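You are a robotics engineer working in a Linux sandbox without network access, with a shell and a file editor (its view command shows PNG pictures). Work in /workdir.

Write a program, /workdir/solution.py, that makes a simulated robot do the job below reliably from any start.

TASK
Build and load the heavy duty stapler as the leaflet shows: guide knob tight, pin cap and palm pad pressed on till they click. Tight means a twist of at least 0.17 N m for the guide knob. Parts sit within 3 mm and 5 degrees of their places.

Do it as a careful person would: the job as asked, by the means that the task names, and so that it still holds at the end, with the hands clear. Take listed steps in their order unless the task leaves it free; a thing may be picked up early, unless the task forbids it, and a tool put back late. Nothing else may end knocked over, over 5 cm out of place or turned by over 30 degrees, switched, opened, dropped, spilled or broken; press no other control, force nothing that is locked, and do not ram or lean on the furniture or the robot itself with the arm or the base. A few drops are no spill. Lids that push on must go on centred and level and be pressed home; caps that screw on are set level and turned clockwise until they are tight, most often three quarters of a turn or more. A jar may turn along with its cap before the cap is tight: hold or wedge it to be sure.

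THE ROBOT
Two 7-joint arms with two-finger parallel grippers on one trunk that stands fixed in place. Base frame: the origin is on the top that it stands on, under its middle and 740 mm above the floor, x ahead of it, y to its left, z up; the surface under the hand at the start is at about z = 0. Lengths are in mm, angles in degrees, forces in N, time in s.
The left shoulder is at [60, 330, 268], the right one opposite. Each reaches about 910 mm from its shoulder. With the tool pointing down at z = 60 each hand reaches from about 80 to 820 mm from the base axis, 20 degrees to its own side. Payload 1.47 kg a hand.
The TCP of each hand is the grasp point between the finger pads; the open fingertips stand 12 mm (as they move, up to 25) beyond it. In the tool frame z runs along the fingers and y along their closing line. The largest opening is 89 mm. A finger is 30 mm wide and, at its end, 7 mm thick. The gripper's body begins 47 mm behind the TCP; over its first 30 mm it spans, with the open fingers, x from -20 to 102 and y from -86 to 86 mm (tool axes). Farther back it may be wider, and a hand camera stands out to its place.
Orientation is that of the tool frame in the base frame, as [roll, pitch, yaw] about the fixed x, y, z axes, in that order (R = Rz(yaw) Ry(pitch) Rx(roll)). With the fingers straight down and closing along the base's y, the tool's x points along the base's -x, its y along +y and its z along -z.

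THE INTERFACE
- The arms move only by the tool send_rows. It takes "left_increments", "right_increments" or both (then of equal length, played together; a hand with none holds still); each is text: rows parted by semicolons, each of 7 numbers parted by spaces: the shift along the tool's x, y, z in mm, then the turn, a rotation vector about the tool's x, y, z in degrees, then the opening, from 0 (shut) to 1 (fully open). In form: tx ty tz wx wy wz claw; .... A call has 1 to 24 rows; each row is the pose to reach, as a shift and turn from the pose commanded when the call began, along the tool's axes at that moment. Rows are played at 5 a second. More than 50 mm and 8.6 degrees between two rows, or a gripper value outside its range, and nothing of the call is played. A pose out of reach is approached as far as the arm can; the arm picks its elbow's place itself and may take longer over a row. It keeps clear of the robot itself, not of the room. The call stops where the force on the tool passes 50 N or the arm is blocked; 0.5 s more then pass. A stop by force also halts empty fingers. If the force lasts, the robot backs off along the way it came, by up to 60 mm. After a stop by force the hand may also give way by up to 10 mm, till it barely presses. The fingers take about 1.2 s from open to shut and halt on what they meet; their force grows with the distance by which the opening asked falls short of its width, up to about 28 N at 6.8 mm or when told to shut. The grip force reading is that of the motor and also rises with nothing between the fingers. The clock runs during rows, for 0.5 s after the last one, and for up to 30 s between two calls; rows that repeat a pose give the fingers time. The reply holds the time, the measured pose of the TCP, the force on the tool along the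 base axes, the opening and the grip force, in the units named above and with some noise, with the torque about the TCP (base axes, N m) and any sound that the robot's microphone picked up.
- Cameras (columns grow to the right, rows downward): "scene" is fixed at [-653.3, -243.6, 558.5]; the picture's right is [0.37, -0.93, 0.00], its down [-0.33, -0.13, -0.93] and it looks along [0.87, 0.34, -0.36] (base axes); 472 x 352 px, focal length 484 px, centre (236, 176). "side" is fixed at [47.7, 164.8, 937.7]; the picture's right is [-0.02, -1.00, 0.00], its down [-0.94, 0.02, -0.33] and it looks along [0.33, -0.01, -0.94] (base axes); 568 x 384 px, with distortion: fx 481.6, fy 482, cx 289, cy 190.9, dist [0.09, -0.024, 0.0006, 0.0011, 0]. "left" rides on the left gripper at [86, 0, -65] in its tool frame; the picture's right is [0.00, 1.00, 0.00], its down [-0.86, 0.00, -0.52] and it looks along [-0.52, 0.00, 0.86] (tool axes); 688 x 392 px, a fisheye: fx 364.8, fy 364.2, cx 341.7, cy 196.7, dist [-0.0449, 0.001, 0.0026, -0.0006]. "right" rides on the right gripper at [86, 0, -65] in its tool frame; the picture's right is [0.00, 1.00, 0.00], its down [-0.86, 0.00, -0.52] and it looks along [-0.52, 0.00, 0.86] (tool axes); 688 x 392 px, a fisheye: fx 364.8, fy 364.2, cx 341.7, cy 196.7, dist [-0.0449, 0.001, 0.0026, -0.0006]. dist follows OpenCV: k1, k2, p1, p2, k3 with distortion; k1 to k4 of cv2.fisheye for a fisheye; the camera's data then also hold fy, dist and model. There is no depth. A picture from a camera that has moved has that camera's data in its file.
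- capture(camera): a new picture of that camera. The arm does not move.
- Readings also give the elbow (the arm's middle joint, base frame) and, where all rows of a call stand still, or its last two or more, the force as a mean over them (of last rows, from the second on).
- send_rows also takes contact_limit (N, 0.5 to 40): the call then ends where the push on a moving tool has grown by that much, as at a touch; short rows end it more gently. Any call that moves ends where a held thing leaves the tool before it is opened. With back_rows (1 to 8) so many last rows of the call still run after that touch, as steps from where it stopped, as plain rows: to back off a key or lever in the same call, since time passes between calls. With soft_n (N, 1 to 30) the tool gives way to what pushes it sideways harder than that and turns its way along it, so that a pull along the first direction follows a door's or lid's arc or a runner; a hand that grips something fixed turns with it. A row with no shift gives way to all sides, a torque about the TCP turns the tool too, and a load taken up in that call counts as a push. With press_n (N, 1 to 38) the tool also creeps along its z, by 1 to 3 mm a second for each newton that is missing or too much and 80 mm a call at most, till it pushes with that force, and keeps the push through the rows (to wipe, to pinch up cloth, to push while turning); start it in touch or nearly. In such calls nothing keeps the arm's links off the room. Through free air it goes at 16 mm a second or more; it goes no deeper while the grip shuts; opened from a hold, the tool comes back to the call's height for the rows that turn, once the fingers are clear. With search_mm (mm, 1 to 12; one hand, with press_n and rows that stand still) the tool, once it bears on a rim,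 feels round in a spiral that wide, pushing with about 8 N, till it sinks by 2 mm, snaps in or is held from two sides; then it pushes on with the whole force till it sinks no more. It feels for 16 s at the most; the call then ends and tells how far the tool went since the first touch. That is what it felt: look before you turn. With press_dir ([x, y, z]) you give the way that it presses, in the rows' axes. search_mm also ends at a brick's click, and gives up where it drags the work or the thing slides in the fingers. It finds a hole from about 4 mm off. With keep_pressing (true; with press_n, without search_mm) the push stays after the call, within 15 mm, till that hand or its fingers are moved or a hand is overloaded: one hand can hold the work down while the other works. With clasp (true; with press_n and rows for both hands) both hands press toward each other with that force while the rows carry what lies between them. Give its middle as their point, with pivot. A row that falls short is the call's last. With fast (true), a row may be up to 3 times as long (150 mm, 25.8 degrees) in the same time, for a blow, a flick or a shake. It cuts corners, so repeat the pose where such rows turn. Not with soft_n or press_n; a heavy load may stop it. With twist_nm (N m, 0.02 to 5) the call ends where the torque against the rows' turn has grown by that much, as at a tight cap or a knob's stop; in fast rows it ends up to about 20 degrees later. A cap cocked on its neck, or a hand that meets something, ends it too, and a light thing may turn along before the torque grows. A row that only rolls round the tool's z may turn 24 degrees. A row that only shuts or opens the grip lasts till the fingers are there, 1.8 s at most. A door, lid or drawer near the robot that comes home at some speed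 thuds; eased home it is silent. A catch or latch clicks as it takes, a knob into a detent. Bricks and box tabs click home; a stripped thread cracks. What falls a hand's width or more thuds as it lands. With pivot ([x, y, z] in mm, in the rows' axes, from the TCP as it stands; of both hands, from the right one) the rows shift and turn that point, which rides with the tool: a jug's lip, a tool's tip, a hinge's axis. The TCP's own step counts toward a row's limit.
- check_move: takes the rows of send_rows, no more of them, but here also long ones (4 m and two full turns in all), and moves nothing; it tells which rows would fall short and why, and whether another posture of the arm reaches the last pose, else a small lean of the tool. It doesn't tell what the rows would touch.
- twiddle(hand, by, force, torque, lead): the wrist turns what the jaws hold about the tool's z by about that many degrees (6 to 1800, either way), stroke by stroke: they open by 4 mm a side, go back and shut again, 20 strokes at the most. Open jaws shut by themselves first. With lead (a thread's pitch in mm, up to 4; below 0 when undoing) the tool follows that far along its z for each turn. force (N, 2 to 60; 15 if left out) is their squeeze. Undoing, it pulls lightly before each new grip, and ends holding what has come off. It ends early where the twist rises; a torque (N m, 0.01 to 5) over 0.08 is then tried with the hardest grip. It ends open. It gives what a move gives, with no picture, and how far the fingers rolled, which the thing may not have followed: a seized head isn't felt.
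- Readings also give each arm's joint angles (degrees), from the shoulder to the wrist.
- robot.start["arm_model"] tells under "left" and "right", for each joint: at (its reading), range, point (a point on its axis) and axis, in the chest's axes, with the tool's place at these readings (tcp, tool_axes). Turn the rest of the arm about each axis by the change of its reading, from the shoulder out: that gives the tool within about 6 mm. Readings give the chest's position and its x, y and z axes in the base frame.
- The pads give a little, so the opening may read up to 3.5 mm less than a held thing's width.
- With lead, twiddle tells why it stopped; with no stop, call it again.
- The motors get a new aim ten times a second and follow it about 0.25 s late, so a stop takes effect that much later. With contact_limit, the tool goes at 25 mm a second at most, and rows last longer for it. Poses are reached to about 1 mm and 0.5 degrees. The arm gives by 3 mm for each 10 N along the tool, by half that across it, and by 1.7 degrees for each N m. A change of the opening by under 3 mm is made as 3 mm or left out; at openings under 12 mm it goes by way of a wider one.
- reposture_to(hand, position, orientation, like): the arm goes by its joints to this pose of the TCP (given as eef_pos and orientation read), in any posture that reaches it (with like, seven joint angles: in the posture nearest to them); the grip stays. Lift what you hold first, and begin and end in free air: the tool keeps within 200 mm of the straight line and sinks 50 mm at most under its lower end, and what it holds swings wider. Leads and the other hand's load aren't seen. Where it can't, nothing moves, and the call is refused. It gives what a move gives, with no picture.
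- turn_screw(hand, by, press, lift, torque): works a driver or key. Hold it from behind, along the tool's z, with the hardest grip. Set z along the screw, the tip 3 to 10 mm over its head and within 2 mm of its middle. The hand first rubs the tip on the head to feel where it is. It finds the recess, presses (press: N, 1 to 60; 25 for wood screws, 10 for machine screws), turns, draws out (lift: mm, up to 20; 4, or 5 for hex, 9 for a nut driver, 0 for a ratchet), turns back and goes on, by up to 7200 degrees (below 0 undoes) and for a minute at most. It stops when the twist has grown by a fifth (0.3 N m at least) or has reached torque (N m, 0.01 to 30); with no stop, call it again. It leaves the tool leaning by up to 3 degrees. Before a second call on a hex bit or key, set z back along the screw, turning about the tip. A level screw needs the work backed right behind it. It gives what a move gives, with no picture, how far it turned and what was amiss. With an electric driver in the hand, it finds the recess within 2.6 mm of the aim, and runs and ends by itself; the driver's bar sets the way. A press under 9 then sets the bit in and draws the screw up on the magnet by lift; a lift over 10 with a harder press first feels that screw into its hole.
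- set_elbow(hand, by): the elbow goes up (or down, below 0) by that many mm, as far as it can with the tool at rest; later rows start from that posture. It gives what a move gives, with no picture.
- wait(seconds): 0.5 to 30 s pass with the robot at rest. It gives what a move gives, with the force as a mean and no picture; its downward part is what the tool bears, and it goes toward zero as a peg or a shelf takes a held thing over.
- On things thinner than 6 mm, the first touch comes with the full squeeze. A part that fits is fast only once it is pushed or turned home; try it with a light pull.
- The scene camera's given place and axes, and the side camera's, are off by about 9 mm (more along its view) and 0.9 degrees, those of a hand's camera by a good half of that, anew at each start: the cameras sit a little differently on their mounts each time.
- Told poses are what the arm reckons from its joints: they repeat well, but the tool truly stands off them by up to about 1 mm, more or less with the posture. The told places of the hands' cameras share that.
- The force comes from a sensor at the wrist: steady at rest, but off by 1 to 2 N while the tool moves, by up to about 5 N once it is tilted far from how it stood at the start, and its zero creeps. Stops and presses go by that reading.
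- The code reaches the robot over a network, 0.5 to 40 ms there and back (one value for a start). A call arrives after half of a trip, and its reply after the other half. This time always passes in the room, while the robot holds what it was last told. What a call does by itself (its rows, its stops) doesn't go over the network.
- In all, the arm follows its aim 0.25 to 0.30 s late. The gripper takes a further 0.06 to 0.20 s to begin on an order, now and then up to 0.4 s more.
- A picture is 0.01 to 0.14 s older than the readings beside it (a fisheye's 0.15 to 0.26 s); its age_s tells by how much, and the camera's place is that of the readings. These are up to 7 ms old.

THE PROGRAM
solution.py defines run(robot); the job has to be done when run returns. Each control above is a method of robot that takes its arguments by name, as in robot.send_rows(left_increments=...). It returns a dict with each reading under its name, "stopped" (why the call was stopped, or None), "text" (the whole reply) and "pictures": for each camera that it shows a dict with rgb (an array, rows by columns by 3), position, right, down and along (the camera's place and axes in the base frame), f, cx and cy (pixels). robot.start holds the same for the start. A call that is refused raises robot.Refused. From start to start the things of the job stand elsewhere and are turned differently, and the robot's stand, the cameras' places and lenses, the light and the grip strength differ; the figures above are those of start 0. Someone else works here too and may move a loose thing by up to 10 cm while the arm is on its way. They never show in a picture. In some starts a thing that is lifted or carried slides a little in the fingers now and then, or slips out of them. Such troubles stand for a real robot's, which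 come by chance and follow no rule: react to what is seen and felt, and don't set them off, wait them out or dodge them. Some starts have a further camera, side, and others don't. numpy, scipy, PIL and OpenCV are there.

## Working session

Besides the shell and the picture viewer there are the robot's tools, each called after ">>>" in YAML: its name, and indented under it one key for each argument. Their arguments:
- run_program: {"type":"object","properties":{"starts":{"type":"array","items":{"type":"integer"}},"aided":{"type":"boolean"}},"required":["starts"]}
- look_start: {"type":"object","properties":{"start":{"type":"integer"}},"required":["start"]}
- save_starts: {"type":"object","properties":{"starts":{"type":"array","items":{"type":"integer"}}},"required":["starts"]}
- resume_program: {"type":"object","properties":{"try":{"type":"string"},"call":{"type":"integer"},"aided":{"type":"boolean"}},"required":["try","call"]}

Start 0 reads:
time_s: 0.0
left_eef_pos: [410.1, 482.5, 340.6]
left_orientation: [-180.0, 0.0, -180.0]
left_ft_force: [0.0, 0.0, 0.0]
left_torque: [0.0, 0.0, 0.0]
left_gripper_width: 88.9
left_gripper_force: 0.0
left_joint angles: [-52.5, -20.8, 23.6, 117.2, 8.3, 82.0, 148.6]
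left_elbow: [41.2, 270.0, 558.9]
right_eef_pos: [390.4, 35.3, 353.6]
right_orientation: [180.0, 0.0, -180.0]
right_ft_force: [0.0, 0.0, 0.0]
right_torque: [0.0, 0.0, 0.0]
right_gripper_width: 88.9
right_gripper_force: 0.0
right_joint angles: [41.7, 3.0, 6.5, 92.8, -0.3, 84.2, -131.9]
right_elbow: [106.8, -280.9, 558.1]
chest position: [0.0, 0.1, 267.9]
chest axes: [[1.0, 0.0, 0.0], [0.0, 1.0, 0.0], [0.0, 0.0, 1.0]]
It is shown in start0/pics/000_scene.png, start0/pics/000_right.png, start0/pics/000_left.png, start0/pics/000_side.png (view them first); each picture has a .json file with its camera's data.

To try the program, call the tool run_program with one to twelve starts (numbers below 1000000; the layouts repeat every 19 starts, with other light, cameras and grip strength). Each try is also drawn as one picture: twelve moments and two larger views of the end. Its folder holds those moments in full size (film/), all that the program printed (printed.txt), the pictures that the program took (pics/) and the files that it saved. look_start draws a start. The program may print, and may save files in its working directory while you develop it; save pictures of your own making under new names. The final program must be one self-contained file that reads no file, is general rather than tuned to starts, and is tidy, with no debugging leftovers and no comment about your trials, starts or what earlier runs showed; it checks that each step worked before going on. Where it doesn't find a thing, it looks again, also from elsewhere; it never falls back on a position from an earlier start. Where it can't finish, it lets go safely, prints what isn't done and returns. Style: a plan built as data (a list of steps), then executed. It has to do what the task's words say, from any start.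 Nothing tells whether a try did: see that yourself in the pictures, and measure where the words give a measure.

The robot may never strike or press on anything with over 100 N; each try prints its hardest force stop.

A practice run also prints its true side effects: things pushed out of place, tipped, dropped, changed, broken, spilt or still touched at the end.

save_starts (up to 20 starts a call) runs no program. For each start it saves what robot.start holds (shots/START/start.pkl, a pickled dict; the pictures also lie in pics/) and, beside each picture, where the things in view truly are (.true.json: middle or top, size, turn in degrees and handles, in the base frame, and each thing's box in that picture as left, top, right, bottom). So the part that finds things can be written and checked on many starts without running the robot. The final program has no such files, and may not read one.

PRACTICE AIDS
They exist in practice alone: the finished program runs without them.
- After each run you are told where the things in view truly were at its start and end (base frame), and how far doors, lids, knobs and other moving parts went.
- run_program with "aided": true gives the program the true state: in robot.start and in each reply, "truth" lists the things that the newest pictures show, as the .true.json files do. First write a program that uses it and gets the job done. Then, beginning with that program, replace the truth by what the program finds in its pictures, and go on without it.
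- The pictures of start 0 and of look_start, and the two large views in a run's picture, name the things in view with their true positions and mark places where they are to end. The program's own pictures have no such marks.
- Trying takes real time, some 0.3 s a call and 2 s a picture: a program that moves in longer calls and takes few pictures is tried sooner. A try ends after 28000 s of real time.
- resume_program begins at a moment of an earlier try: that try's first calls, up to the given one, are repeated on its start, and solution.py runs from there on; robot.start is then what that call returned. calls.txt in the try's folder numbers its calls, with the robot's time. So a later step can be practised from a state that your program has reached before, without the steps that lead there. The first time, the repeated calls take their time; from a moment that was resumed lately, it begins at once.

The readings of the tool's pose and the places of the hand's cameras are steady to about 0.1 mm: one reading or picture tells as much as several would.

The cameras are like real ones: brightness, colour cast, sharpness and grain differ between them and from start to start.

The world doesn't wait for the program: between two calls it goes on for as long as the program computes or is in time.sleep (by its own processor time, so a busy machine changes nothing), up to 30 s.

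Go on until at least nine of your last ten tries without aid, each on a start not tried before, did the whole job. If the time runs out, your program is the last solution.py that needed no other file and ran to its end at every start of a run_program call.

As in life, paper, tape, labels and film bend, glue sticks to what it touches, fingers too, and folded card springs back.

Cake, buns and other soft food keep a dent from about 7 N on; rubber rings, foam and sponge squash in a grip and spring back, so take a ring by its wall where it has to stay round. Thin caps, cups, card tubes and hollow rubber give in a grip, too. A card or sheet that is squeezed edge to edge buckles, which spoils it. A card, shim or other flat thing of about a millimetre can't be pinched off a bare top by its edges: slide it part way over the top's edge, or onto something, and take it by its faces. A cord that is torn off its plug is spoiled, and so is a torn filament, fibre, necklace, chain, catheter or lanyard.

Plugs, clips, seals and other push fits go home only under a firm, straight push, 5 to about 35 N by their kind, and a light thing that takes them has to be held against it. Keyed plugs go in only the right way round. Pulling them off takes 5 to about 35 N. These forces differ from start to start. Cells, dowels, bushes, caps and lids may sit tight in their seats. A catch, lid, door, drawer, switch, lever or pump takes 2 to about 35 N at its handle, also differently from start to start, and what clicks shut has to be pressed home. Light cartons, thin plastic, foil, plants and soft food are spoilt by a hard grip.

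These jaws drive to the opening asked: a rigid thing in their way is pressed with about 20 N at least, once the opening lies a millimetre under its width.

```bash
cd /workdir && ls -laR . | head -50 && for f in start0/pics/*.json; do echo $f; cat $f; echo; done; nproc; free -g; python3 -V
```

```text
.:
total 16
drwxr-xr-x  4 agent agent 4096 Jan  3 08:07 .
drwxr-xr-x 22 root  root  4096 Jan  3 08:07 ..
drwxr-xr-x  2 agent agent 4096 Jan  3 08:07 pics
drwxr-xr-x  3 agent agent 4096 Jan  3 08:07 start0

./pics:
total 8
drwxr-xr-x 2 agent agent 4096 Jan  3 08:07 .
drwxr-xr-x 4 agent agent 4096 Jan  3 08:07 ..

./start0:
total 12
drwxr-xr-x 3 agent agent 4096 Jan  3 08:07 .
drwxr-xr-x 4 agent agent 4096 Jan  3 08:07 ..
drwxr-xr-x 2 agent agent 4096 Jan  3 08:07 pics

./start0/pics:
total 1376
drwxr-xr-x 2 agent agent   4096 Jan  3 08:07 .
drwxr-xr-x 3 agent agent   4096 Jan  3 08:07 ..
-rw-r--r-- 1 agent agent    269 Jan  1  1970 000_left.json
-rw-r--r-- 1 agent agent 416621 Jan  1  1970 000_left.png
-rw-r--r-- 1 agent agent    264 Jan  1  1970 000_right.json
-rw-r--r-- 1 agent agent 415464 Jan  1  1970 000_right.png
-rw-r--r-- 1 agent agent    195 Jan  1  1970 000_scene.json
-rw-r--r-- 1 agent agent 247525 Jan  1  1970 000_scene.png
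-rw-r--r-- 1 agent agent    270 Jan  1  1970 000_side.json
-rw-r--r-- 1 agent agent 295587 Jan  1  1970 000_side.png
start0/pics/000_left.json
{"position": [323.4, 483.2, 406.0], "right": [0.0014, 1.0, 0.0005], "down": [0.8561, -0.0015, 0.5168], "along": [0.5168, -0.0003, -0.8561], "f": 364.8, "cx": 341.7, "cy": 196.7, "fy": 364.2, "dist": [-0.0449, 0.001, 0.0026, -0.0006], "model": "fisheye", "age_s": 0.221}
start0/pics/000_right.json
{"position": [304.0, 35.9, 418.0], "right": [0.0001, 1.0, 0.0008], "down": [0.856, -0.0004, 0.5171], "along": [0.517, 0.0006, -0.856], "f": 364.8, "cx": 341.7, "cy": 196.7, "fy": 364.2, "dist": [-0.0449, 0.001, 0.0026, -0.0006], "model": "fisheye", "age_s": 0.227}
start0/pics/000_scene.json
{"position": [-653.3, -243.6, 558.5], "right": [0.3656, -0.9308, 0.0], "down": [-0.3311, -0.13, -0.9346], "along": [0.8699, 0.3417, -0.3557], "f": 483.6, "cx": 236.0, "cy": 176.0, "age_s": 0.079}
start0/pics/000_side.json
{"position": [47.7, 164.8, 937.7], "right": [-0.0197, -0.9998, 0.0], "down": [-0.9422, 0.0185, -0.3346], "along": [0.3346, -0.0066, -0.9423], "f": 481.6, "cx": 289.0, "cy": 190.9, "fy": 482.0, "dist": [0.09, -0.024, 0.0006, 0.0011, 0], "model": "radial", "age_s": 0.099}
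2
               total        used        free      shared  buff/cache   available
Mem:               3           0           3           0           0           3
Swap:              0           0           0
Python 3.13.15
```

View /workdir/start0/pics/000_scene.png

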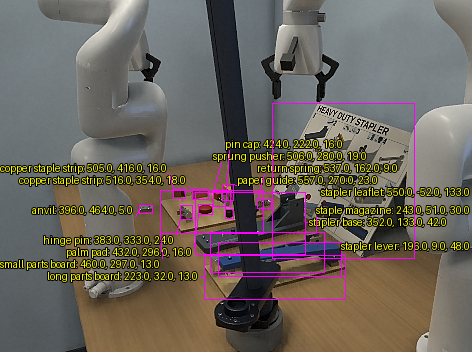

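View /workdir/start0/pics/000_right.png

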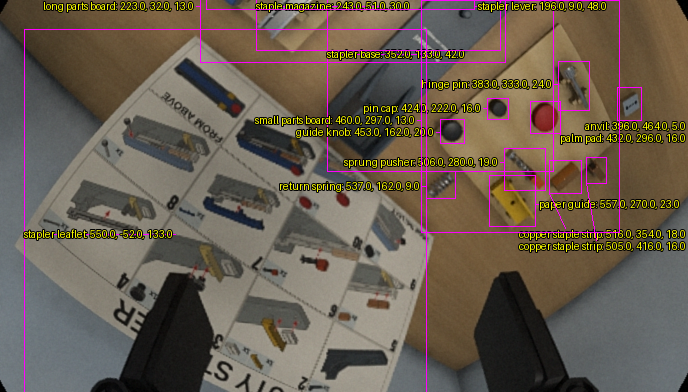

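View /workdir/start0/pics/000_left.png

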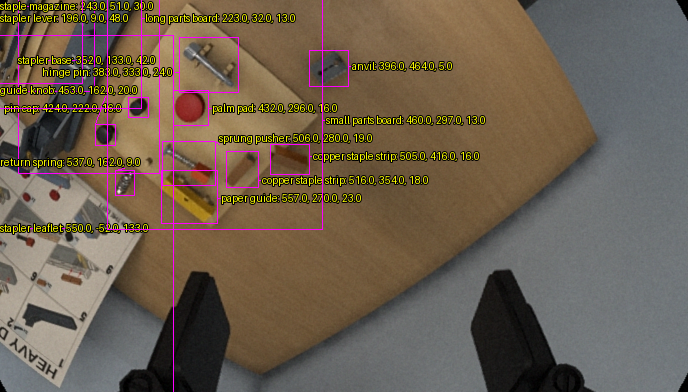

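View /workdir/start0/pics/000_side.png

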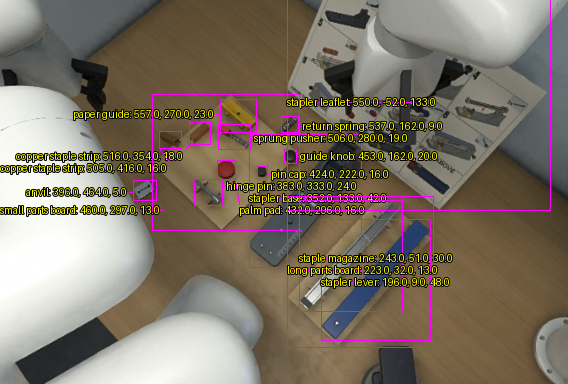

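>>> save_starts:
  starts: [0,1,2,3,4,5,6,7,8,9,10,11,12,13,14,15,16,17,18]

```text
shots/0: start.pkl, pics/000_scene.true.json, pics/000_right.true.json, pics/000_left.true.json, pics/000_side.true.json
shots/1: start.pkl, pics/000_scene.true.json, pics/000_right.true.json, pics/000_left.true.json, pics/000_side.true.json
shots/2: start.pkl, pics/000_scene.true.json, pics/000_right.true.json, pics/000_left.true.json, pics/000_side.true.json
shots/3: start.pkl, pics/000_scene.true.json, pics/000_right.true.json, pics/000_left.true.json, pics/000_side.true.json
shots/4: start.pkl, pics/000_scene.true.json, pics/000_right.true.json, pics/000_left.true.json, pics/000_side.true.json
shots/5: start.pkl, pics/000_scene.true.json, pics/000_right.true.json, pics/000_left.true.json, pics/000_side.true.json
shots/6: start.pkl, pics/000_scene.true.json, pics/000_right.true.json, pics/000_left.true.json, pics/000_side.true.json
shots/7: start.pkl, pics/000_scene.true.json, pics/000_right.true.json, pics/000_left.true.json, pics/000_side.true.json
shots/8: start.pkl, pics/000_scene.true.json, pics/000_right.true.json, pics/000_left.true.json, pics/000_side.true.json
shots/9: start.pkl, pics/000_scene.true.json, pics/000_right.true.json, pics/000_left.true.json, pics/000_side.true.json
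shots/10: start.pkl, pics/000_scene.true.json, pics/000_right.true.json, pics/000_left.true.json, pics/000_side.true.json
shots/11: start.pkl, pics/000_scene.true.json, pics/000_right.true.json, pics/000_left.true.json, pics/000_side.true.json
shots/12: start.pkl, pics/000_scene.true.json, pics/000_right.true.json, pics/000_left.true.json, pics/000_side.true.json
shots/13: start.pkl, pics/000_scene.true.json, pics/000_right.true.json, pics/000_left.true.json, pics/000_side.true.json
shots/14: start.pkl, pics/000_scene.true.json, pics/000_right.true.json, pics/000_left.true.json, pics/000_side.true.json
shots/15: start.pkl, pics/000_scene.true.json, pics/000_right.true.json, pics/000_left.true.json, pics/000_side.true.json
shots/16: start.pkl, pics/000_scene.true.json, pics/000_right.true.json, pics/000_left.true.json, pics/000_side.true.json
shots/17: start.pkl, pics/000_scene.true.json, pics/000_right.true.json, pics/000_left.true.json, pics/000_side.true.json
shots/18: start.pkl, pics/000_scene.true.json, pics/000_right.true.json, pics/000_left.true.json, pics/000_side.true.json
```

```bash
cd /workdir && ls -R shots/0; cat shots/0/pics/000_side.true.json; echo; python3 -c "
import pickle
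s=pickle.load(open('shots/0/start.pkl','rb'))
for k,v in s.items():
    if k=='pictures':
        for c,p in v.items(): print(c,{a:(b if a!='rgb' else b.shape) for a,b in p.items()})
    else: print(k,repr(v))
"; pip list 2>/dev/null
```

```text
shots/0:
pics
start.pkl

shots/0/pics:
000_left.json
000_left.png
000_left.true.json
000_right.json
000_right.png
000_right.true.json
000_scene.json
000_scene.png
000_scene.true.json
000_side.json
000_side.png
000_side.true.json
{"time_s": 0.0, "things": [{"name": "stapler base", "centre": [352.0, 133.0, 42.0], "size": [72.0, 280.0, 84.0], "yaw": -131.0, "tilt": 0, "foot_top_z": [0.0, 84.0], "box": [249, 134, 361, 267]}, {"name": "anvil", "centre": [396.0, 464.0, 5.0], "size": [36.0, 26.0, 10.0], "yaw": -57.0, "tilt": 0, "foot_top_z": [0.0, 10.0], "box": [133, 180, 156, 200]}, {"name": "paper guide", "centre": [557.0, 270.0, 23.0], "size": [80.0, 28.0, 24.0], "yaw": -135.0, "tilt": 0, "foot_top_z": [11.0, 35.0], "box": [220, 99, 256, 132]}, {"name": "return spring", "centre": [537.0, 162.0, 9.0], "size": [19.0, 19.0, 36.0], "yaw": -134.0, "tilt": 90, "foot_top_z": [-4.0, 21.0], "box": [281, 116, 298, 132]}, {"name": "staple magazine", "centre": [243.0, 51.0, 30.0], "size": [22.0, 270.0, 32.0], "yaw": -135.0, "tilt": 0, "foot_top_z": [14.0, 46.0], "box": [299, 200, 402, 311]}, {"name": "copper staple strip", "centre": [516.0, 354.0, 18.0], "size": [13.0, 45.0, 20.0], "yaw": -135.0, "tilt": 0, "foot_top_z": [8.0, 28.0], "box": [189, 122, 210, 144]}, {"name": "copper staple strip", "centre": [505.0, 416.0, 16.0], "size": [13.0, 45.0, 20.0], "yaw": -33.0, "tilt": 15, "foot_top_z": [0.0, 31.0], "box": [159, 131, 181, 148]}, {"name": "sprung pusher", "centre": [506.0, 280.0, 19.0], "size": [13.0, 72.0, 21.0], "yaw": 144.0, "tilt": 0,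 "foot_top_z": [8.0, 29.0], "box": [218, 124, 250, 149]}, {"name": "stapler lever", "centre": [196.0, 9.0, 48.0], "size": [33.0, 276.0, 63.0], "yaw": -135.0, "tilt": 0, "foot_top_z": [17.0, 80.0], "box": [321, 219, 430, 340]}, {"name": "hinge pin", "centre": [383.0, 333.0, 24.0], "size": [18.0, 18.0, 71.0], "yaw": -45.0, "tilt": 90, "foot_top_z": [14.0, 34.0], "box": [194, 179, 222, 205]}, {"name": "guide knob", "centre": [453.0, 162.0, 20.0], "size": [25.0, 25.0, 24.0], "yaw": 78.0, "tilt": 0, "foot_top_z": [8.0, 32.0], "box": [284, 149, 296, 163]}, {"name": "pin cap", "centre": [424.0, 222.0, 16.0], "size": [20.0, 20.0, 16.0], "yaw": -135.0, "tilt": 0, "foot_top_z": [8.0, 24.0], "box": [257, 166, 267, 177]}, {"name": "palm pad", "centre": [432.0, 296.0, 16.0], "size": [38.0, 38.0, 16.0], "yaw": 84.0, "tilt": 0, "foot_top_z": [8.0, 24.0], "box": [217, 160, 235, 179]}, {"name": "stapler leaflet", "centre": [550.0, -52.0, 133.0], "size": [420.0, 193.0, 265.0], "yaw": -134.0, "tilt": 0, "foot_top_z": [0.0, 265.0], "box": [287, -8, 550, 210]}, {"name": "long parts board", "centre": [223.0, 32.0, 13.0], "size": [130.0, 280.0, 26.0], "yaw": -135.0, "tilt": 0, "foot_top_z": [0.0, 26.0], "box": [287, 196, 433, 347]}, {"name": "small parts board", "centre": [460.0, 297.0, 13.0], "size": [210.0, 230.0, 25.0], "yaw": -135.0, "tilt": 0, "foot_top_z": [0.0, 25.0], "box": [152, 94, 299, 230]}]}
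stopped None
text 'time_s: 0.0\nleft_eef_pos: [410.1, 482.5, 340.6]\nleft_orientation: [-180.0, 0.0, -180.0]\nleft_ft_force: [0.0, 0.0, 0.0]\nleft_torque: [0.0, 0.0, 0.0]\nleft_gripper_width: 88.9\nleft_gripper_force: 0.0\nleft_joint angles: [-52.5, -20.8, 23.6, 117.2, 8.3, 82.0, 148.6]\nleft_elbow: [41.2, 270.0, 558.9]\nright_eef_pos: [390.4, 35.3, 353.6]\nright_orientation: [180.0, 0.0, -180.0]\nright_ft_force: [0.0, 0.0, 0.0]\nright_torque: [0.0, 0.0, 0.0]\nright_gripper_width: 88.9\nright_gripper_force: 0.0\nright_joint angles: [41.7, 3.0, 6.5, 92.8, -0.3, 84.2, -131.9]\nright_elbow: [106.8, -280.9, 558.1]\nchest position: [0.0, 0.1, 267.9]\nchest axes: [[1.0, 0.0, 0.0], [0.0, 1.0, 0.0], [0.0, 0.0, 1.0]]'
time_s 0.0
left_eef_pos [410.1, 482.5, 340.6]
left_orientation [-180.0, 0.0, -180.0]
left_ft_force [0.0, 0.0, 0.0]
left_torque [0.0, 0.0, 0.0]
left_gripper_width 88.9
left_gripper_force 0.0
left_joint angles [-52.5, -20.8, 23.6, 117.2, 8.3, 82.0, 148.6]
left_elbow [41.2, 270.0, 558.9]
right_eef_pos [390.4, 35.3, 353.6]
right_orientation [180.0, 0.0, -180.0]
right_ft_force [0.0, 0.0, 0.0]
right_torque [0.0, 0.0, 0.0]
right_gripper_width 88.9
right_gripper_force 0.0
right_joint angles [41.7, 3.0, 6.5, 92.8, -0.3, 84.2, -131.9]
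right_elbow [106.8, -280.9, 558.1]
chest position [0.0, 0.1, 267.9]
chest axes [[1.0, 0.0, 0.0], [0.0, 1.0, 0.0], [0.0, 0.0, 1.0]]
scene {'position': array([-653.3, -243.6,  558.5]), 'right': array([ 0.3656, -0.9308,  0.    ]), 'down': array([-0.3311, -0.13  , -0.9346]), 'along': array([ 0.8699,  0.3417, -0.3557]), 'f': 483.6, 'cx': 236.0, 'cy': 176.0, 'age_s': 0.079, 'rgb': (352, 472, 3)}
right {'position': array([304. ,  35.9, 418. ]), 'right': array([1.e-04, 1.e+00, 8.e-04]), 'down': array([ 8.560e-01, -4.000e-04,  5.171e-01]), 'along': array([ 5.17e-01,  6.00e-04, -8.56e-01]), 'f': 364.8, 'cx': 341.7, 'cy': 196.7, 'fy': 364.2, 'dist': array([-0.0449,  0.001 ,  0.0026, -0.0006]), 'model': 'fisheye', 'age_s': 0.227, 'rgb': (392, 688, 3)}
left {'position': array([323.4, 483.2, 406. ]), 'right': array([1.4e-03, 1.0e+00, 5.0e-04]), 'down': array([ 0.8561, -0.0015,  0.5168]), 'along': array([ 5.168e-01, -3.000e-04, -8.561e-01]), 'f': 364.8, 'cx': 341.7, 'cy': 196.7, 'fy': 364.2, 'dist': array([-0.0449,  0.001 ,  0.0026, -0.0006]), 'model': 'fisheye', 'age_s': 0.221, 'rgb': (392, 688, 3)}
side {'position': array([ 47.7, 164.8, 937.7]), 'right': array([-0.0197, -0.9998,  0.    ]), 'down': array([-0.9422,  0.0185, -0.3346]), 'along': array([ 0.3346, -0.0066, -0.9423]), 'f': 481.6, 'cx': 289.0, 'cy': 190.9, 'fy': 482.0, 'dist': array([ 0.09  , -0.024 ,  0.0006,  0.0011,  0.    ]), 'model': 'radial', 'age_s': 0.099, 'rgb': (384, 568, 3)}
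arm_model {'left': {'at': [-52.47, -20.77, 23.59, 117.21, 8.28, 82.03, 148.55], 'range': [[-175.0, 175.0], [-116.0, 118.0], [-175.0, 175.0], [-3.0, 181.0], [-175.0, 175.0], [-95.0, 178.0], [-175.0, 175.0]], 'point': [[60.0, 330.0, 0.0], [60.0, 330.0, 0.0], [-3.3, 247.6, 274.0], [40.8, 270.5, 291.1], [345.1, 443.3, 319.6], [345.1, 443.3, 319.6], [410.0, 482.8, 222.6]], 'axis': [[0.0, 0.0, -1.0], [-0.793, 0.6092, 0.0], [0.2161, 0.2812, -0.935], [-0.4987, 0.8551, 0.1419], [-0.8453, -0.516, 0.1385], [-0.5211, 0.8535, -0.0008], [-0.0005, 0.0006, 1.0]], 'slides': [False, False, False, False, False, False, False], 'tcp': [410.1, 482.7, 72.8], 'tool_axes': [[-1.0, 0.0007, -0.0005], [0.0007, 1.0, -0.0006], [0.0005, -0.0006, -1.0]]}, 'right': {'at': [41.65, 3.03, 6.46, 92.81, -0.35, 84.17, -131.89], 'range': [[-175.0, 175.0], [-116.0, 118.0], [-175.0, 175.0], [-3.0, 181.0], [-175.0, 175.0], [-95.0, 178.0], [-175.0, 175.0]], 'point': [[60.0, -330.0, 0.0], [60.0, -330.0, 0.0], [71.6, -319.7, 292.6], [106.6, -280.7, 289.9], [339.5, -21.4, 332.3], [339.5, -21.4, 332.3], [390.2, 35.3, 235.3]], 'axis': [[0.0, 0.0, 1.0], [-0.6646, 0.7472, 0.0], [0.0394, 0.0351, 0.9986], [-0.7444, 0.6677, 0.0059], [0.6638, 0.741, -0.1013], [-0.7448, 0.6673, -0.0001], [0.0002, 0.0001, -1.0]], 'slides': [False, False, False, False, False, False, False], 'tcp': [390.3, 35.3, 85.5], 'tool_axes': [[-1.0, -0.0006, -0.0002], [-0.0006, 1.0, 0.0001], [0.0002, 0.0001, -1.0]]}}
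```

```bash
cd /workdir && python3 dev/lay.py > dev/lay.txt; grep == dev/lay.txt | cut -c1-110; grep -c side dev/lay.txt; for n in anvil "copper" "guide knob" "hinge pin" "palm pad" "paper guide" "pin cap" "return spring" "sprung pusher" "stapler base" "long parts" "small parts" "leaflet"; do echo "## $n"; grep "$n" dev/lay.txt | sed -E 's/\.0//g; s/^ *[a-z ]+\[/[/; s/\] \[[^]]*\] /] /; s/\|.*//; s/, /,/g' | tr '\n' ';'; echo; done
```

```text
== start 0 [410.1, 482.5, 340.6] [-180.0, 0.0, -180.0] [390.4, 35.3, 353.6] [180.0, 0.0, -180.0] [0.0, 0.1, 26
== start 1 [441.1, 478.2, 328.5] [-179.9, 0.0, -180.0] [458.3, 64.6, 250.5] [180.0, 0.0, 180.0] [0.1, -0.1, 26
== start 2 [357.2, 531.3, 336.3] [-180.0, 0.0, 179.9] [463.3, 9.7, 329.2] [-179.9, 0.1, -180.0] [0.1, 0.0, 268
== start 3 [333.1, 371.8, 354.7] [179.9, -0.1, -179.9] [386.7, 60.3, 326.8] [180.0, 0.0, -180.0] [0.0, 0.1, 26
== start 4 [358.0, 470.1, 327.9] [-180.0, 0.0, 180.0] [462.6, 14.7, 274.4] [179.9, -0.1, 180.0] [0.1, 0.0, 268
== start 5 [372.8, 405.6, 343.8] [-180.0, 0.0, -179.9] [462.7, 7.1, 358.0] [180.0, 0.0, 180.0] [0.1, 0.1, 267.
== start 6 [430.0, 479.0, 281.1] [-180.0, 0.0, 179.9] [498.7, 31.8, 305.5] [-180.0, 0.0, 180.0] [-0.1, -0.1, 2
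== start 7 [363.1, 446.7, 312.8] [180.0, 0.0, 180.0] [459.6, 53.5, 261.2] [180.0, 0.0, 180.0] [0.0, 0.1, 268.1
== start 8 [451.9, 482.9, 318.5] [180.0, 0.0, -180.0] [462.8, 12.2, 283.9] [-179.9, 0.0, -180.0] [0.1, 0.0, 26
== start 9 [438.6, 487.7, 344.2] [-179.9, -0.1, 180.0] [462.6, 8.9, 351.8] [180.0, 0.0, -180.0] [-0.0, -0.1, 2
== start 10 [349.5, 530.6, 353.3] [-180.0, 0.0, -180.0] [460.0, 47.8, 338.4] [180.0, -0.1, -180.0] [0.0, 0.1, 
== start 11 [381.0, 515.1, 358.4] [-180.0, 0.0, -180.0] [461.7, 34.0, 251.6] [-179.9, 0.0, 179.9] [-0.0, -0.0,
== start 12 [412.1, 490.8, 276.1] [-180.0, -0.1, 180.0] [461.0, 40.4, 271.8] [180.0, 0.0, 180.0] [-0.1, 0.0, 2
== start 13 [422.0, 493.6, 291.1] [-180.0, 0.0, 179.9] [462.3, 18.5, 292.8] [180.0, 0.0, -180.0] [0.1, 0.0, 26
== start 14 [303.1, 437.8, 287.4] [180.0, 0.0, -180.0] [388.1, 51.5, 300.2] [180.0, 0.0, 180.0] [0.1, 0.1, 268
== start 15 [348.9, 466.6, 358.6] [179.9, -0.1, 180.0] [463.1, 2.2, 286.9] [180.0, 0.2, -179.9] [0.0, 0.0, 268
== start 16 [423.0, 487.6, 256.8] [180.0, 0.0, 180.0] [462.4, 25.5, 263.0] [180.0, 0.0, 180.0] [-0.0, -0.0, 26
== start 17 [426.7, 477.7, 270.2] [-180.0, 0.0, 180.0] [387.1, 59.7, 351.2] [180.0, 0.0, -179.9] [-0.1, -0.0, 
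== start 18 [310.4, 457.1, 266.1] [-180.0, 0.0, -179.9] [388.2, 49.2, 337.2] [-179.9, -0.1, -180.0] [-0.1, -0.
19
## anvil
[396,464,5] -57 0 [0,10] ;[511,464,5] -98 0 [0,10] ;[424,430,12] 124 21 [0,24] ;[423,489,5] -147 0 [0,10] ;[423,493,5] -99 0 [0,10] ;[457,515,5] -110 0 [0,10] ;[528,453,5] -57 0 [0,10] ;[464,462,10] -167 13 [0,20] ;[377,496,5] 100 0 [0,10] ;[444,500,5] 27 0 [0,10] ;[490,473,5] -68 0 [0,10] ;[521,461,5] -65 0 [0,10] ;[467,452,5] -161 0 [0,10] ;[511,461,5] -1 0 [0,10] ;[479,414,13] 152 0 [8,18] ;[437,514,5] -47 0 [0,10] ;[458,500,5] -26 0 [0,10] ;[453,503,5] 94 0 [0,10] ;[433,495,5] -95 0 [0,10] ;
## copper
[505,416,16] -33 15 [0,31] ;[516,354,18] -135 0 [8,28] ;[480,391,18] -65 0 [8,28] ;[562,368,6] -147 90 [0,13] ;[482,320,18] -135 0 [8,28] ;[556,343,18] -43 0 [8,28] ;[416,197,18] 104 0 [8,28] ;[520,380,18] 123 0 [8,28] ;[462,317,18] 37 0 [8,28] ;[471,386,18] 165 0 [8,28] ;[482,320,18] -135 0 [8,28] ;[503,383,18] 124 0 [8,28] ;[486,308,18] -14 0 [8,28] ;[497,371,18] 47 0 [8,28] ;[463,339,18] -60 0 [8,28] ;[600,293,18] -169 0 [8,28] ;[451,372,18] -177 0 [8,28] ;[482,320,18] -135 0 [8,28] ;[482,320,18] -135 0 [8,28] ;[510,368,18] 126 0 [8,28] ;[467,368,18] 101 0 [8,28] ;[540,340,18] 129 0 [8,28] ;[482,320,18] -135 0 [8,28] ;[515,382,18] 35 0 [8,28] ;[448,348,18] 117 0 [8,28] ;[462,124,10] -48 0 [0,20] ;[486,356,18] -136 0 [8,28] ;[515,262,18] -132 0 [8,28] ;[482,320,18] -135 0 [8,28] ;[519,372,18] 119 0 [8,28] ;[518,280,18] 120 0 [8,28] ;[521,381,18] 6 0 [8,28] ;[466,275,18] 155 0 [8,28] ;[526,292,18] -37 0 [8,28] ;[482,320,18] -135 0 [8,28] ;[483,394,18] -13 0 [8,28] ;[467,370,18] 130 0 [8,28] ;[482,320,18] -135 0 [8,28] ;
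## guide knob
[453,162,20] 78 0 [8,32] ;[495,341,20] 111 0 [8,32] ;[437,153,11] 172 68 [-9,31] ;[467,180,20] -135 0 [8,32] ;[496,161,12] -34 0 [0,24] ;[467,180,20] -135 0 [8,32] ;[461,148,20] 160 0 [8,32] ;[417,178,12] -140 0 [0,24] ;[496,154,11] 34 69 [-9,31] ;[467,180,20] -135 0 [8,32] ;[399,146,12] -53 180 [0,24] ;[436,156,11] 143 73 [-8,31] ;[431,144,20] -135 0 [8,32] ;[467,180,20] -135 0 [8,32] ;[440,152,11] -78 71 [-9,31] ;[467,180,20] -135 0 [8,32] ;[467,160,20] -131 0 [8,32] ;[419,203,20] -83 0 [8,32] ;[514,115,11] -115 69 [-7,28] ;
## hinge pin
[383,333,24] -45 90 [14,34] ;[383,333,24] -45 90 [14,34] ;[383,333,24] -45 90 [14,34] ;[383,333,24] -45 90 [14,34] ;[383,333,24] -45 90 [14,34] ;[383,333,24] -45 90 [14,34] ;[383,333,24] -45 90 [14,34] ;[383,333,24] -45 90 [14,34] ;[383,333,24] -45 90 [14,34] ;[383,333,24] -45 90 [14,34] ;[383,333,24] -45 90 [14,34] ;[383,333,24] -45 90 [14,34] ;[348,298,24] -45 90 [14,34] ;[383,333,24] -45 90 [14,34] ;[383,333,24] -45 90 [14,34] ;[383,333,24] -45 90 [14,34] ;[372,306,24] -41 90 [14,34] ;[383,333,24] -45 90 [14,34] ;[383,333,24] -45 90 [14,34] ;
## palm pad
[432,296,16] 84 0 [8,24] ;[386,263,16] -135 0 [8,24] ;[386,263,16] -135 0 [8,24] ;[386,263,16] -135 0 [8,24] ;[402,264,16] 44 0 [8,24] ;[377,243,16] 109 0 [8,24] ;[386,263,16] -135 0 [8,24] ;[414,293,16] 81 0 [8,24] ;[529,390,13] 134 18 [0,26] ;[376,238,16] 166 0 [8,24] ;[386,263,16] -135 0 [8,24] ;[386,263,16] -135 0 [8,24] ;[327,200,13] 135 19 [0,27] ;[386,263,16] -135 0 [8,24] ;[386,263,16] -135 0 [8,24] ;[409,204,16] 179 0 [8,24] ;[380,237,16] -131 0 [8,24] ;[386,263,16] -135 0 [8,24] ;[386,263,16] -135 0 [8,24] ;
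## paper guide
[557,270,23] -135 0 [11,35] ;[590,289,20] -10 15 [0,41] ;[626,290,14] 74 90 [0,28] ;[586,300,20] -55 23 [0,41] ;[596,303,19] 73 10 [0,38] ;[557,270,23] -135 0 [11,35] ;[533,238,19] -54 16 [0,39] ;[537,253,23] 147 0 [11,35] ;[548,284,23] 32 0 [11,35] ;[576,285,23] -81 0 [11,35] ;[557,270,23] -135 0 [11,35] ;[557,270,23] -135 0 [11,35] ;[542,266,21] -164 13 [0,42] ;[606,273,13] 84 1 [0,26] ;[588,293,20] -96 13 [0,41] ;[626,265,14] 50 90 [0,28] ;[550,257,23] -131 0 [11,35] ;[577,299,22] -98 6 [6,38] ;[565,304,23] -108 4 [8,38] ;
## pin cap
[424,222,16] -135 0 [8,24] ;[448,239,16] -108 0 [8,24] ;[418,207,16] 142 0 [8,24] ;[460,367,16] -174 0 [8,24] ;[517,270,16] 168 0 [8,24] ;[424,222,16] -135 0 [8,24] ;[448,233,16] 102 0 [8,24] ;[485,228,16] -20 0 [8,24] ;[424,222,16] -135 0 [8,24] ;[436,214,16] -99 0 [8,24] ;[497,295,16] 71 0 [8,24] ;[424,222,16] -135 0 [8,24] ;[389,187,16] -135 0 [8,24] ;[424,222,16] -135 0 [8,24] ;[408,213,16] -1 0 [8,24] ;[481,222,16] -93 0 [8,24] ;[422,199,16] -131 0 [8,24] ;[520,181,12] 58 31 [-2,25] ;[409,218,16] -33 0 [8,24] ;
## return spring
[537,162,9] -134 90 [-4,21] ;[537,239,26] -167 0 [8,44] ;[505,181,26] -168 0 [8,44] ;[504,217,26] -135 0 [8,44] ;[504,217,26] -135 0 [8,44] ;[530,318,26] -67 0 [8,44] ;[454,337,26] 13 0 [8,44] ;[355,229,18] 127 0 [0,36] ;[587,212,9] -136 90 [-4,21] ;[549,188,9] 46 90 [-4,21] ;[504,217,26] -135 0 [8,44] ;[530,166,9] 48 90 [-4,21] ;[469,182,26] -135 0 [8,44] ;[548,187,9] 45 90 [-4,21] ;[534,158,9] 45 90 [-4,21] ;[546,179,9] 42 90 [-4,21] ;[437,319,26] 57 0 [8,44] ;[530,337,26] 142 0 [8,44] ;[530,361,26] 106 0 [8,44] ;
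## sprung pusher
[506,280,19] 144 0 [8,29] ;[457,176,18] 165 2 [7,30] ;[445,283,19] -135 0 [8,29] ;[445,283,19] -135 0 [8,29] ;[520,342,19] 60 0 [8,29] ;[445,283,19] -135 0 [8,29] ;[445,283,19] -135 0 [8,29] ;[545,371,16] -19 10 [0,33] ;[445,283,19] -135 0 [8,29] ;[445,283,19] -135 0 [8,29] ;[445,283,19] -135 0 [8,29] ;[445,283,19] -135 0 [8,29] ;[410,247,19] -135 0 [8,29] ;[445,283,19] -135 0 [8,29] ;[445,283,19] -135 0 [8,29] ;[445,283,19] -135 0 [8,29] ;[469,376,19] 149 0 [8,29] ;[445,283,19] -135 0 [8,29] ;[493,243,19] -20 0 [8,29] ;
## stapler base
[352,133,42] -131 0 [0,84] ;[331,127,42] -138 0 [0,84] ;[337,124,42] -130 0 [0,84] ;[354,145,42] -136 0 [0,84] ;[347,152,42] -128 0 [0,84] ;[349,133,42] -140 0 [0,84] ;[341,141,42] -132 0 [0,84] ;[339,119,42] -137 0 [0,84] ;[359,142,42] -138 0 [0,84] ;[333,136,42] -131 0 [0,84] ;[337,129,42] -138 0 [0,84] ;[355,145,42] -138 0 [0,84] ;[307,98,42] -140 0 [0,84] ;[363,147,42] -133 0 [0,84] ;[340,146,42] -128 0 [0,84] ;[343,135,42] -133 0 [0,84] ;[336,128,42] -132 0 [0,84] ;[361,145,42] -134 0 [0,84] ;[337,143,42] -136 0 [0,84] ;
## long parts
[223,32,13] -135 0 [0,26] ;[223,32,13] -135 0 [0,26] ;[223,32,13] -135 0 [0,26] ;[223,32,13] -135 0 [0,26] ;[223,32,13] -135 0 [0,26] ;[223,32,13] -135 0 [0,26] ;[223,32,13] -135 0 [0,26] ;[223,32,13] -135 0 [0,26] ;[223,32,13] -135 0 [0,26] ;[233,32,13] -133 0 [0,26] ;[223,32,13] -135 0 [0,26] ;[223,32,13] -135 0 [0,26] ;[187,-4,13] -135 0 [0,26] ;[223,32,13] -135 0 [0,26] ;[223,32,13] -135 0 [0,26] ;[223,32,13] -135 0 [0,26] ;[223,32,13] -135 0 [0,26] ;[223,32,13] -135 0 [0,26] ;[226,33,13] -136 0 [0,26] ;
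## small parts
[460,297,13] -135 0 [0,25] ;[460,297,13] -135 0 [0,25] ;[460,297,13] -135 0 [0,25] ;[460,297,13] -135 0 [0,25] ;[460,297,13] -135 0 [0,25] ;[460,297,13] -135 0 [0,25] ;[460,297,13] -135 0 [0,25] ;[460,297,13] -135 0 [0,25] ;[460,297,13] -135 0 [0,25] ;[460,297,13] -135 0 [0,25] ;[460,297,13] -135 0 [0,25] ;[460,297,13] -135 0 [0,25] ;[424,262,13] -135 0 [0,25] ;[460,297,13] -135 0 [0,25] ;[460,297,13] -135 0 [0,25] ;[460,297,13] -135 0 [0,25] ;[451,276,13] -131 0 [0,25] ;[460,297,13] -135 0 [0,25] ;[460,297,13] -135 0 [0,25] ;
## leaflet
[550,-52,133] -134 0 [0,265] ;[505,-81,133] -139 0 [0,265] ;[536,-58,133] -135 0 [0,265] ;[499,-90,133] -137 0 [0,265] ;[518,-64,133] -135 0 [0,265] ;[507,-84,133] -132 0 [0,265] ;[535,-45,133] -131 0 [0,265] ;[551,-35,133] -133 0 [0,265] ;[537,-61,133] -133 0 [0,265] ;[566,-17,133] -139 0 [0,265] ;[504,-80,133] -136 0 [0,265] ;[620,21,133] -133 0 [0,265] ;[490,-107,133] -137 0 [0,265] ;[556,-25,133] -135 0 [0,265] ;[591,-7,133] -136 0 [0,265] ;[577,-4,133] -134 0 [0,265] ;[542,-44,133] -135 0 [0,265] ;[521,-73,133] -133 0 [0,265] ;[565,-13,133] -138 0 [0,265] ;
```

```bash
cd /workdir && cat > dev/lib0.py <<'E'
import numpy as np, cv2, pickle, time, os
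from scipy.spatial.transform import Rotation as Rot

def rx(a): return Rot.from_euler('x',a,degrees=True).as_matrix()
def ry(a): return Rot.from_euler('y',a,degrees=True).as_matrix()
def rz(a): return Rot.from_euler('z',a,degrees=True).as_matrix()
def unit(v):
    v=np.asarray(v,float); return v/np.linalg.norm(v)
def T(p=(0,0,0),R=None):
    M=np.eye(4); M[:3,3]=p
    if R is not None: M[:3,:3]=R
    return M
def ap(M,p): return np.asarray(p,float)@M[:3,:3].T+M[:3,3]
inv=np.linalg.inv
CAM=T([86,0,-65],np.array([[0,1,0],[-.856,0,-.517],[-.517,0,.856]]).T)
DOWN=np.diag([-1.,1,-1])
class Bot:
    def __init__(s,robot):
        s.r=robot; s.last=robot.start
        s.cmd={h:s.meas(h) for h in('left','right')}
        s.grip={h:(1.0 if s.last[h+'_gripper_width']>85 else 0.0 if s.last[h+'_gripper_force']>10 else s.last[h+'_gripper_width']/89) for h in('left','right')}
    def meas(s,h):
        return T(s.last[h+'_eef_pos'],Rot.from_euler('xyz',s.last[h+'_orientation'],degrees=True).as_matrix())
    def row(s,h,M,g,A=None):
        D=inv(s.cmd[h] if A is None else A)@M
        return ' '.join('%.3f'%v for v in [*D[:3,3],*Rot.from_matrix(D[:3,:3]).as_rotvec(degrees=True),g])
    def interp(s,A,B,mm=45,deg=8):
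        w=Rot.from_matrix(A[:3,:3].T@B[:3,:3]).as_rotvec()
        n=max(1,int(np.ceil(max(np.linalg.norm(B[:3,3]-A[:3,3])/mm,np.degrees(np.linalg.norm(w))/deg))))
        return [T(A[:3,3]+(B[:3,3]-A[:3,3])*k/n,A[:3,:3]@Rot.from_rotvec(w*k/n).as_matrix()) for k in range(1,n+1)]
    def go(s,h,*Ms,g=None,mm=45,deg=8,hold=0,**kw):
        if g is not None: s.grip[h]=g
        P=[];A=s.cmd[h]
        for M in Ms: P+=s.interp(A,M,mm,deg); A=M
        P+=[A]*hold
        for i in range(0,len(P),24):
            c=P[i:i+24]
            s.last=s.r.send_rows(**{h+'_increments':';'.join(s.row(h,M,s.grip[h]) for M in c)},**kw)
            s.cmd[h]=c[-1]
            if s.last['stopped']:
                print('STOPPED',s.last['stopped']); s.cmd[h]=s.meas(h); break
        return s.last
    def err(s,h):
        D=inv(s.cmd[h])@s.meas(h)
        return D[:3,3].round(2),Rot.from_matrix(D[:3,:3]).as_rotvec(degrees=True).round(2)
    def check(s,h,*Ms):
        return s.r.check_move(**{h+'_increments':';'.join(s.row(h,M,s.grip[h]) for M in Ms)})
    def repo(s,h,M,like=None):
        kw={} if like is None else dict(like=list(map(float,like)))
        s.last=s.r.reposture_to(hand=h,position=M[:3,3].tolist(),orientation=Rot.from_matrix(M[:3,:3]).as_euler('xyz',degrees=True).tolist(),**kw)
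        s.cmd[h]=M
        return s.last
    def cap(s,c):
        return s.r.capture(camera=c)
def look(eye,at,down):
    z=unit(np.asarray(at,float)-eye); x=unit(np.cross(down,z)); y=np.cross(z,x)
    M=T(eye,np.array([x,y,z]).T)@inv(CAM)
    M[:3,:3]=Rot.from_matrix(M[:3,:3]).as_matrix()
    return M
E
cat > dev/e1.py <<'E'
def run(robot):
    print(os.getcwd(), os.listdir('.'), [a for a in dir(robot) if not a.startswith('_')])
    b=Bot(robot)
    L=T([550,-52,133],rz(-134))
    n=unit([0,-265,193]); up=unit([0,193,265])
    for (u,v,d) in [(0,0,330),(0,0,260)]:
        at=ap(L,np.array([u,0,0])+up*v); eye=at+L[:3,:3]@n*d
        M=look(eye,at,L[:3,:3]@up)
        print(M.round(2))
        r=b.check('right',M); print({k:v for k,v in r.items() if k!='pictures'})
        r=b.go('right',M); print(r['text'],r.keys(),r['pictures'].keys(),b.err('right'))
        r=b.cap('right'); print(r['text'],r.keys(),r['pictures'].keys())
E
cat dev/lib0.py dev/e1.py > solution.py
```

```text
(no output)
```

>>> run_program:
  starts: [0]
  aided: true

```text
start 0: the program ran to its end; ended at 3 s after 6 calls; force stops 0; side effects: none; picture: runs/002_start0/film.png
truly, at the start (base frame, mm): stapler base middle [352.0, 133.0, 42.0], turned -131.0 degrees; anvil middle [396.0, 464.0, 5.0], turned -57.0 degrees; paper guide middle [557.0, 270.0, 23.0], turned -135.0 degrees; return spring middle [537.0, 162.0, 9.0], turned -134.0 degrees; staple magazine middle [243.0, 51.0, 30.0], turned -135.0 degrees; copper staple strip middle [516.0, 354.0, 18.0], turned -135.0 degrees; copper staple strip middle [505.0, 416.0, 16.0], turned -33.0 degrees; sprung pusher middle [506.0, 280.0, 19.0], turned 144.0 degrees; stapler lever middle [196.0, 9.0, 48.0],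 turned -135.0 degrees; hinge pin middle [383.0, 333.0, 24.0], turned -45.0 degrees; guide knob middle [453.0, 162.0, 20.0], turned 78.0 degrees; pin cap middle [424.0, 222.0, 16.0], turned -135.0 degrees; palm pad middle [432.0, 296.0, 16.0], turned 84.0 degrees; stapler leaflet middle [550.0, -52.0, 133.0], turned -134.0 degrees; long parts board middle [223.0, 32.0, 13.0], turned -135.0 degrees; small parts board middle [460.0, 297.0, 13.0], turned -135.0 degrees
truly, at the end (base frame, mm): stapler base middle [352.0, 133.0, 42.0], turned -131.0 degrees; anvil middle [396.0, 464.0, 5.0], turned -57.0 degrees; paper guide middle [557.0, 270.0, 23.0], turned -135.0 degrees; return spring middle [537.0, 162.0, 9.0], turned -134.0 degrees; staple magazine middle [243.0, 51.0, 30.0], turned -135.0 degrees; copper staple strip middle [516.0, 354.0, 18.0], turned -135.0 degrees; copper staple strip middle [505.0, 416.0, 16.0], turned -33.0 degrees; sprung pusher middle [506.0, 280.0, 19.0], turned 144.0 degrees; stapler lever middle [196.0, 9.0, 48.0], turned -135.0 degrees; hinge pin middle [383.0, 333.0, 24.0], turned -45.0 degrees; guide knob middle [453.0, 162.0, 20.0], turned 78.0 degrees; pin cap middle [424.0, 222.0, 16.0], turned -135.0 degrees; palm pad middle [432.0, 296.0, 16.0], turned 84.0 degrees; stapler leaflet middle [550.0, -52.0, 133.0], turned -134.0 degrees; long parts board middle [223.0, 32.0, 13.0], turned -135.0 degrees; small parts board middle [460.0, 297.0, 13.0], turned -135.0 degrees
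8.0, 29.0]}, {'name': 'stapler lever', 'centre': [196.0, 9.0, 48.0], 'size': [33.0, 276.0, 63.0], 'yaw': -135.0, 'tilt': 0, 'foot_top_z': [17.0, 80.0]}, {'name': 'hinge pin', 'centre': [383.0, 333.0, 24.0], 'size': [18.0, 18.0, 71.0], 'yaw': -45.0, 'tilt': 90, 'foot_top_z': [14.0, 34.0]}, {'name': 'guide knob', 'centre': [453.0, 162.0, 20.0], 'size': [25.0, 25.0, 24.0], 'yaw': 78.0, 'tilt': 0, 'foot_top_z': [8.0, 32.0]}, {'name': 'pin cap', 'centre': [424.0, 222.0, 16.0], 'size': [20.0, 20.0, 16.0], 'yaw': -135.0, 'tilt': 0, 'foot_top_z': [8.0, 24.0]}, {'name': 'palm pad', 'centre': [432.0, 296.0, 16.0], 'size': [38.0, 38.0, 16.0], 'yaw': 84.0, 'tilt': 0, 'foot_top_z': [8.0, 24.0]}, {'name': 'stapler leaflet', 'centre': [550.0, -52.0, 133.0], 'size': [420.0, 193.0, 265.0], 'yaw': -134.0, 'tilt': 0, 'foot_top_z': [0.0, 265.0]}, {'name': 'long parts board', 'centre': [223.0, 32.0, 13.0], 'size': [130.0, 280.0, 26.0], 'yaw': -135.0, 'tilt': 0, 'foot_top_z': [0.0, 26.0]}, {'name': 'small parts board', 'centre': [460.0, 297.0, 13.0], 'size': [210.0, 230.0, 25.0], 'yaw': -135.0, 'tilt': 0, 'foot_top_z': [0.0, 25.0]}]}
time_s: 3.1
left_eef_pos: [410.1, 482.5, 340.6]
left_orientation: [-180.0, 0.0, -180.0]
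left_ft_force: [-0.1, -0.1, 0.2]
left_torque: [0.01, -0.02, 0.0]
left_gripper_width: 88.9
left_gripper_force: 0.1
left_joint angles: [-52.5, -20.8, 23.6, 117.2, 8.3, 82.0, 148.6]
left_elbow: [41.2, 270.0, 558.9]
right_eef_pos: [473.6, 21.8, 259.4]
right_orientation: [-180.0, 22.9, 136.1]
right_ft_force: [-0.2, -0.4, -0.2]
right_torque: [0.04, -0.03, 0.02]
right_gripper_width: 88.9
right_gripper_force: 0.1
right_joint angles: [44.9, 13.4, 5.2, 97.2, -25.2, 72.7, -77.8]
right_elbow: [141.0, -243.0, 541.0]
right joints allow a turn about the tool's z of: [260.0, -100.0]
chest position: [0.0, 0.1, 267.9]
chest axes: [[1.0, 0.0, 0.0], [0.0, 1.0, 0.0], [0.0, 0.0, 1.0]] dict_keys(['stopped', 'text', 'time_s', 'left_eef_pos', 'left_orientation', 'left_ft_force', 'left_torque', 'left_gripper_width', 'left_gripper_force', 'left_joint angles', 'left_elbow', 'right_eef_pos', 'right_orientation', 'right_ft_force', 'right_torque', 'right_gripper_width', 'right_gripper_force', 'right_joint angles', 'right_elbow', "right joints allow a turn about the tool's z of", 'chest position', 'chest axes', 'truth', 'pictures']) dict_keys([]) (array([ 0.51,  0.02, -0.13]), array([-0.04, -0.1 , -0.09]))
taken dict_keys(['stopped', 'text', 'taken', 'truth', 'pictures']) dict_keys(['right'])
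```

```bash
cd /workdir && ls -R runs/002_start0; cut -c1-600 runs/002_start0/printed.txt | head -30; cat runs/002_start0/calls.txt | cut -c1-200
```

```text
runs/002_start0:
calls.txt
film
film.png
pics
printed.txt
solution.py

runs/002_start0/film:
00_0s.png
01_0s.png
02_0s.png
03_0s.png
04_0s.png
05_0s.png
06_3s.png
07_3s.png
08_3s.png
09_3s.png
10_3s.png
11_3s.png

runs/002_start0/pics:
000_left.json
000_left.png
000_right.json
000_right.png
000_scene.json
000_scene.png
000_side.json
000_side.png
003_right.json
003_right.png
006_right.json
006_right.png
/workdir/runs/002_start0 ['.link', 'solution.py', 'printed.txt', 'pics'] ['Refused', 'start']
[[-6.6000e-01  6.9000e-01  2.8000e-01  4.3326e+02]
 [ 6.4000e-01  7.2000e-01 -2.7000e-01  6.0730e+01]
 [-3.9000e-01  0.0000e+00 -9.2000e-01  3.0069e+02]
 [ 0.0000e+00  0.0000e+00  0.0000e+00  1.0000e+00]]
{'stopped': None, 'text': 'every row is in reach', 'every row is in reach': '', 'truth': [{'name': 'stapler base', 'centre': [352.0, 133.0, 42.0], 'size': [72.0, 280.0, 84.0], 'yaw': -131.0, 'tilt': 0, 'foot_top_z': [0.0, 84.0]}, {'name': 'anvil', 'centre': [396.0, 464.0, 5.0], 'size': [36.0, 26.0, 10.0], 'yaw': -57.0, 'tilt': 0, 'foot_top_z': [0.0, 10.0]}, {'name': 'paper guide', 'centre': [557.0, 270.0, 23.0], 'size': [80.0, 28.0, 24.0], 'yaw': -135.0, 'tilt': 0, 'foot_top_z': [11.0, 35.0]}, {'name': 'return spring', 'centre': [537.0, 162.0, 9.0], 'size': [19.0, 19.0, 36.0], 'yaw': -134.0, '
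time_s: 2.0
left_eef_pos: [410.1, 482.5, 340.7]
left_orientation: [-180.0, 0.0, -180.0]
left_ft_force: [0.1, 0.0, -0.1]
left_torque: [0.01, 0.02, 0.0]
left_gripper_width: 88.9
left_gripper_force: 0.0
left_joint angles: [-52.5, -20.8, 23.6, 117.2, 8.3, 82.0, 148.6]
left_elbow: [41.2, 270.0, 558.9]
right_eef_pos: [433.2, 60.4, 300.8]
right_orientation: [-180.0, 22.8, 135.9]
right_ft_force: [0.4, -0.2, 0.2]
right_torque: [0.02, 0.04, 0.0]
right_gripper_width: 88.9
right_gripper_force: 0.0
right_joint angles: [49.5, 14.3, 7.4, 89.1, -24.4, 82.1, -74.5]
right_elbow: [134.0, -232.0, 538.9]
right joints allow a turn about the tool's z of: [250.0, -100.0]
chest position: [0.0, 0.1, 267.9]
chest axes: [[1.0, 0.0, 0.0], [0.0, 1.0, 0.0], [0.0, 0.0, 1.0]] dict_keys(['stopped', 'text', 'time_s', 'left_eef_pos', 'left_orientation', 'left_ft_force', 'left_torque', 'left_gripper_width', 'left_gripper_force', 'left_joint angles', 'left_elbow', 'right_eef_pos', 'right_orientation', 'right_ft_force', 'right_torque', 'right_gripper_width', 'right_gripper_force', 'right_joint angles', 'right_elbow', "right joints allow a turn about the tool's z of", 'chest position', 'chest axes', 'truth', 'pictures']) dict_keys([]) (array([-0.21, -0.28, -0.03]), array([0.04, 0.  , 0.09]))
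taken dict_keys(['stopped', 'text', 'taken', 'truth', 'pictures']) dict_keys(['right'])
[[-6.6000e-01  6.9000e-01  2.8000e-01  4.7397e+02]
 [ 6.4000e-01  7.2000e-01 -2.7000e-01  2.1430e+01]
 [-3.9000e-01  0.0000e+00 -9.2000e-01  2.5948e+02]
1 0.1 s check_move
2 2.0 s send_rows
3 2.1 s capture
4 2.1 s check_move
5 3.1 s send_rows
6 3.1 s capture
```

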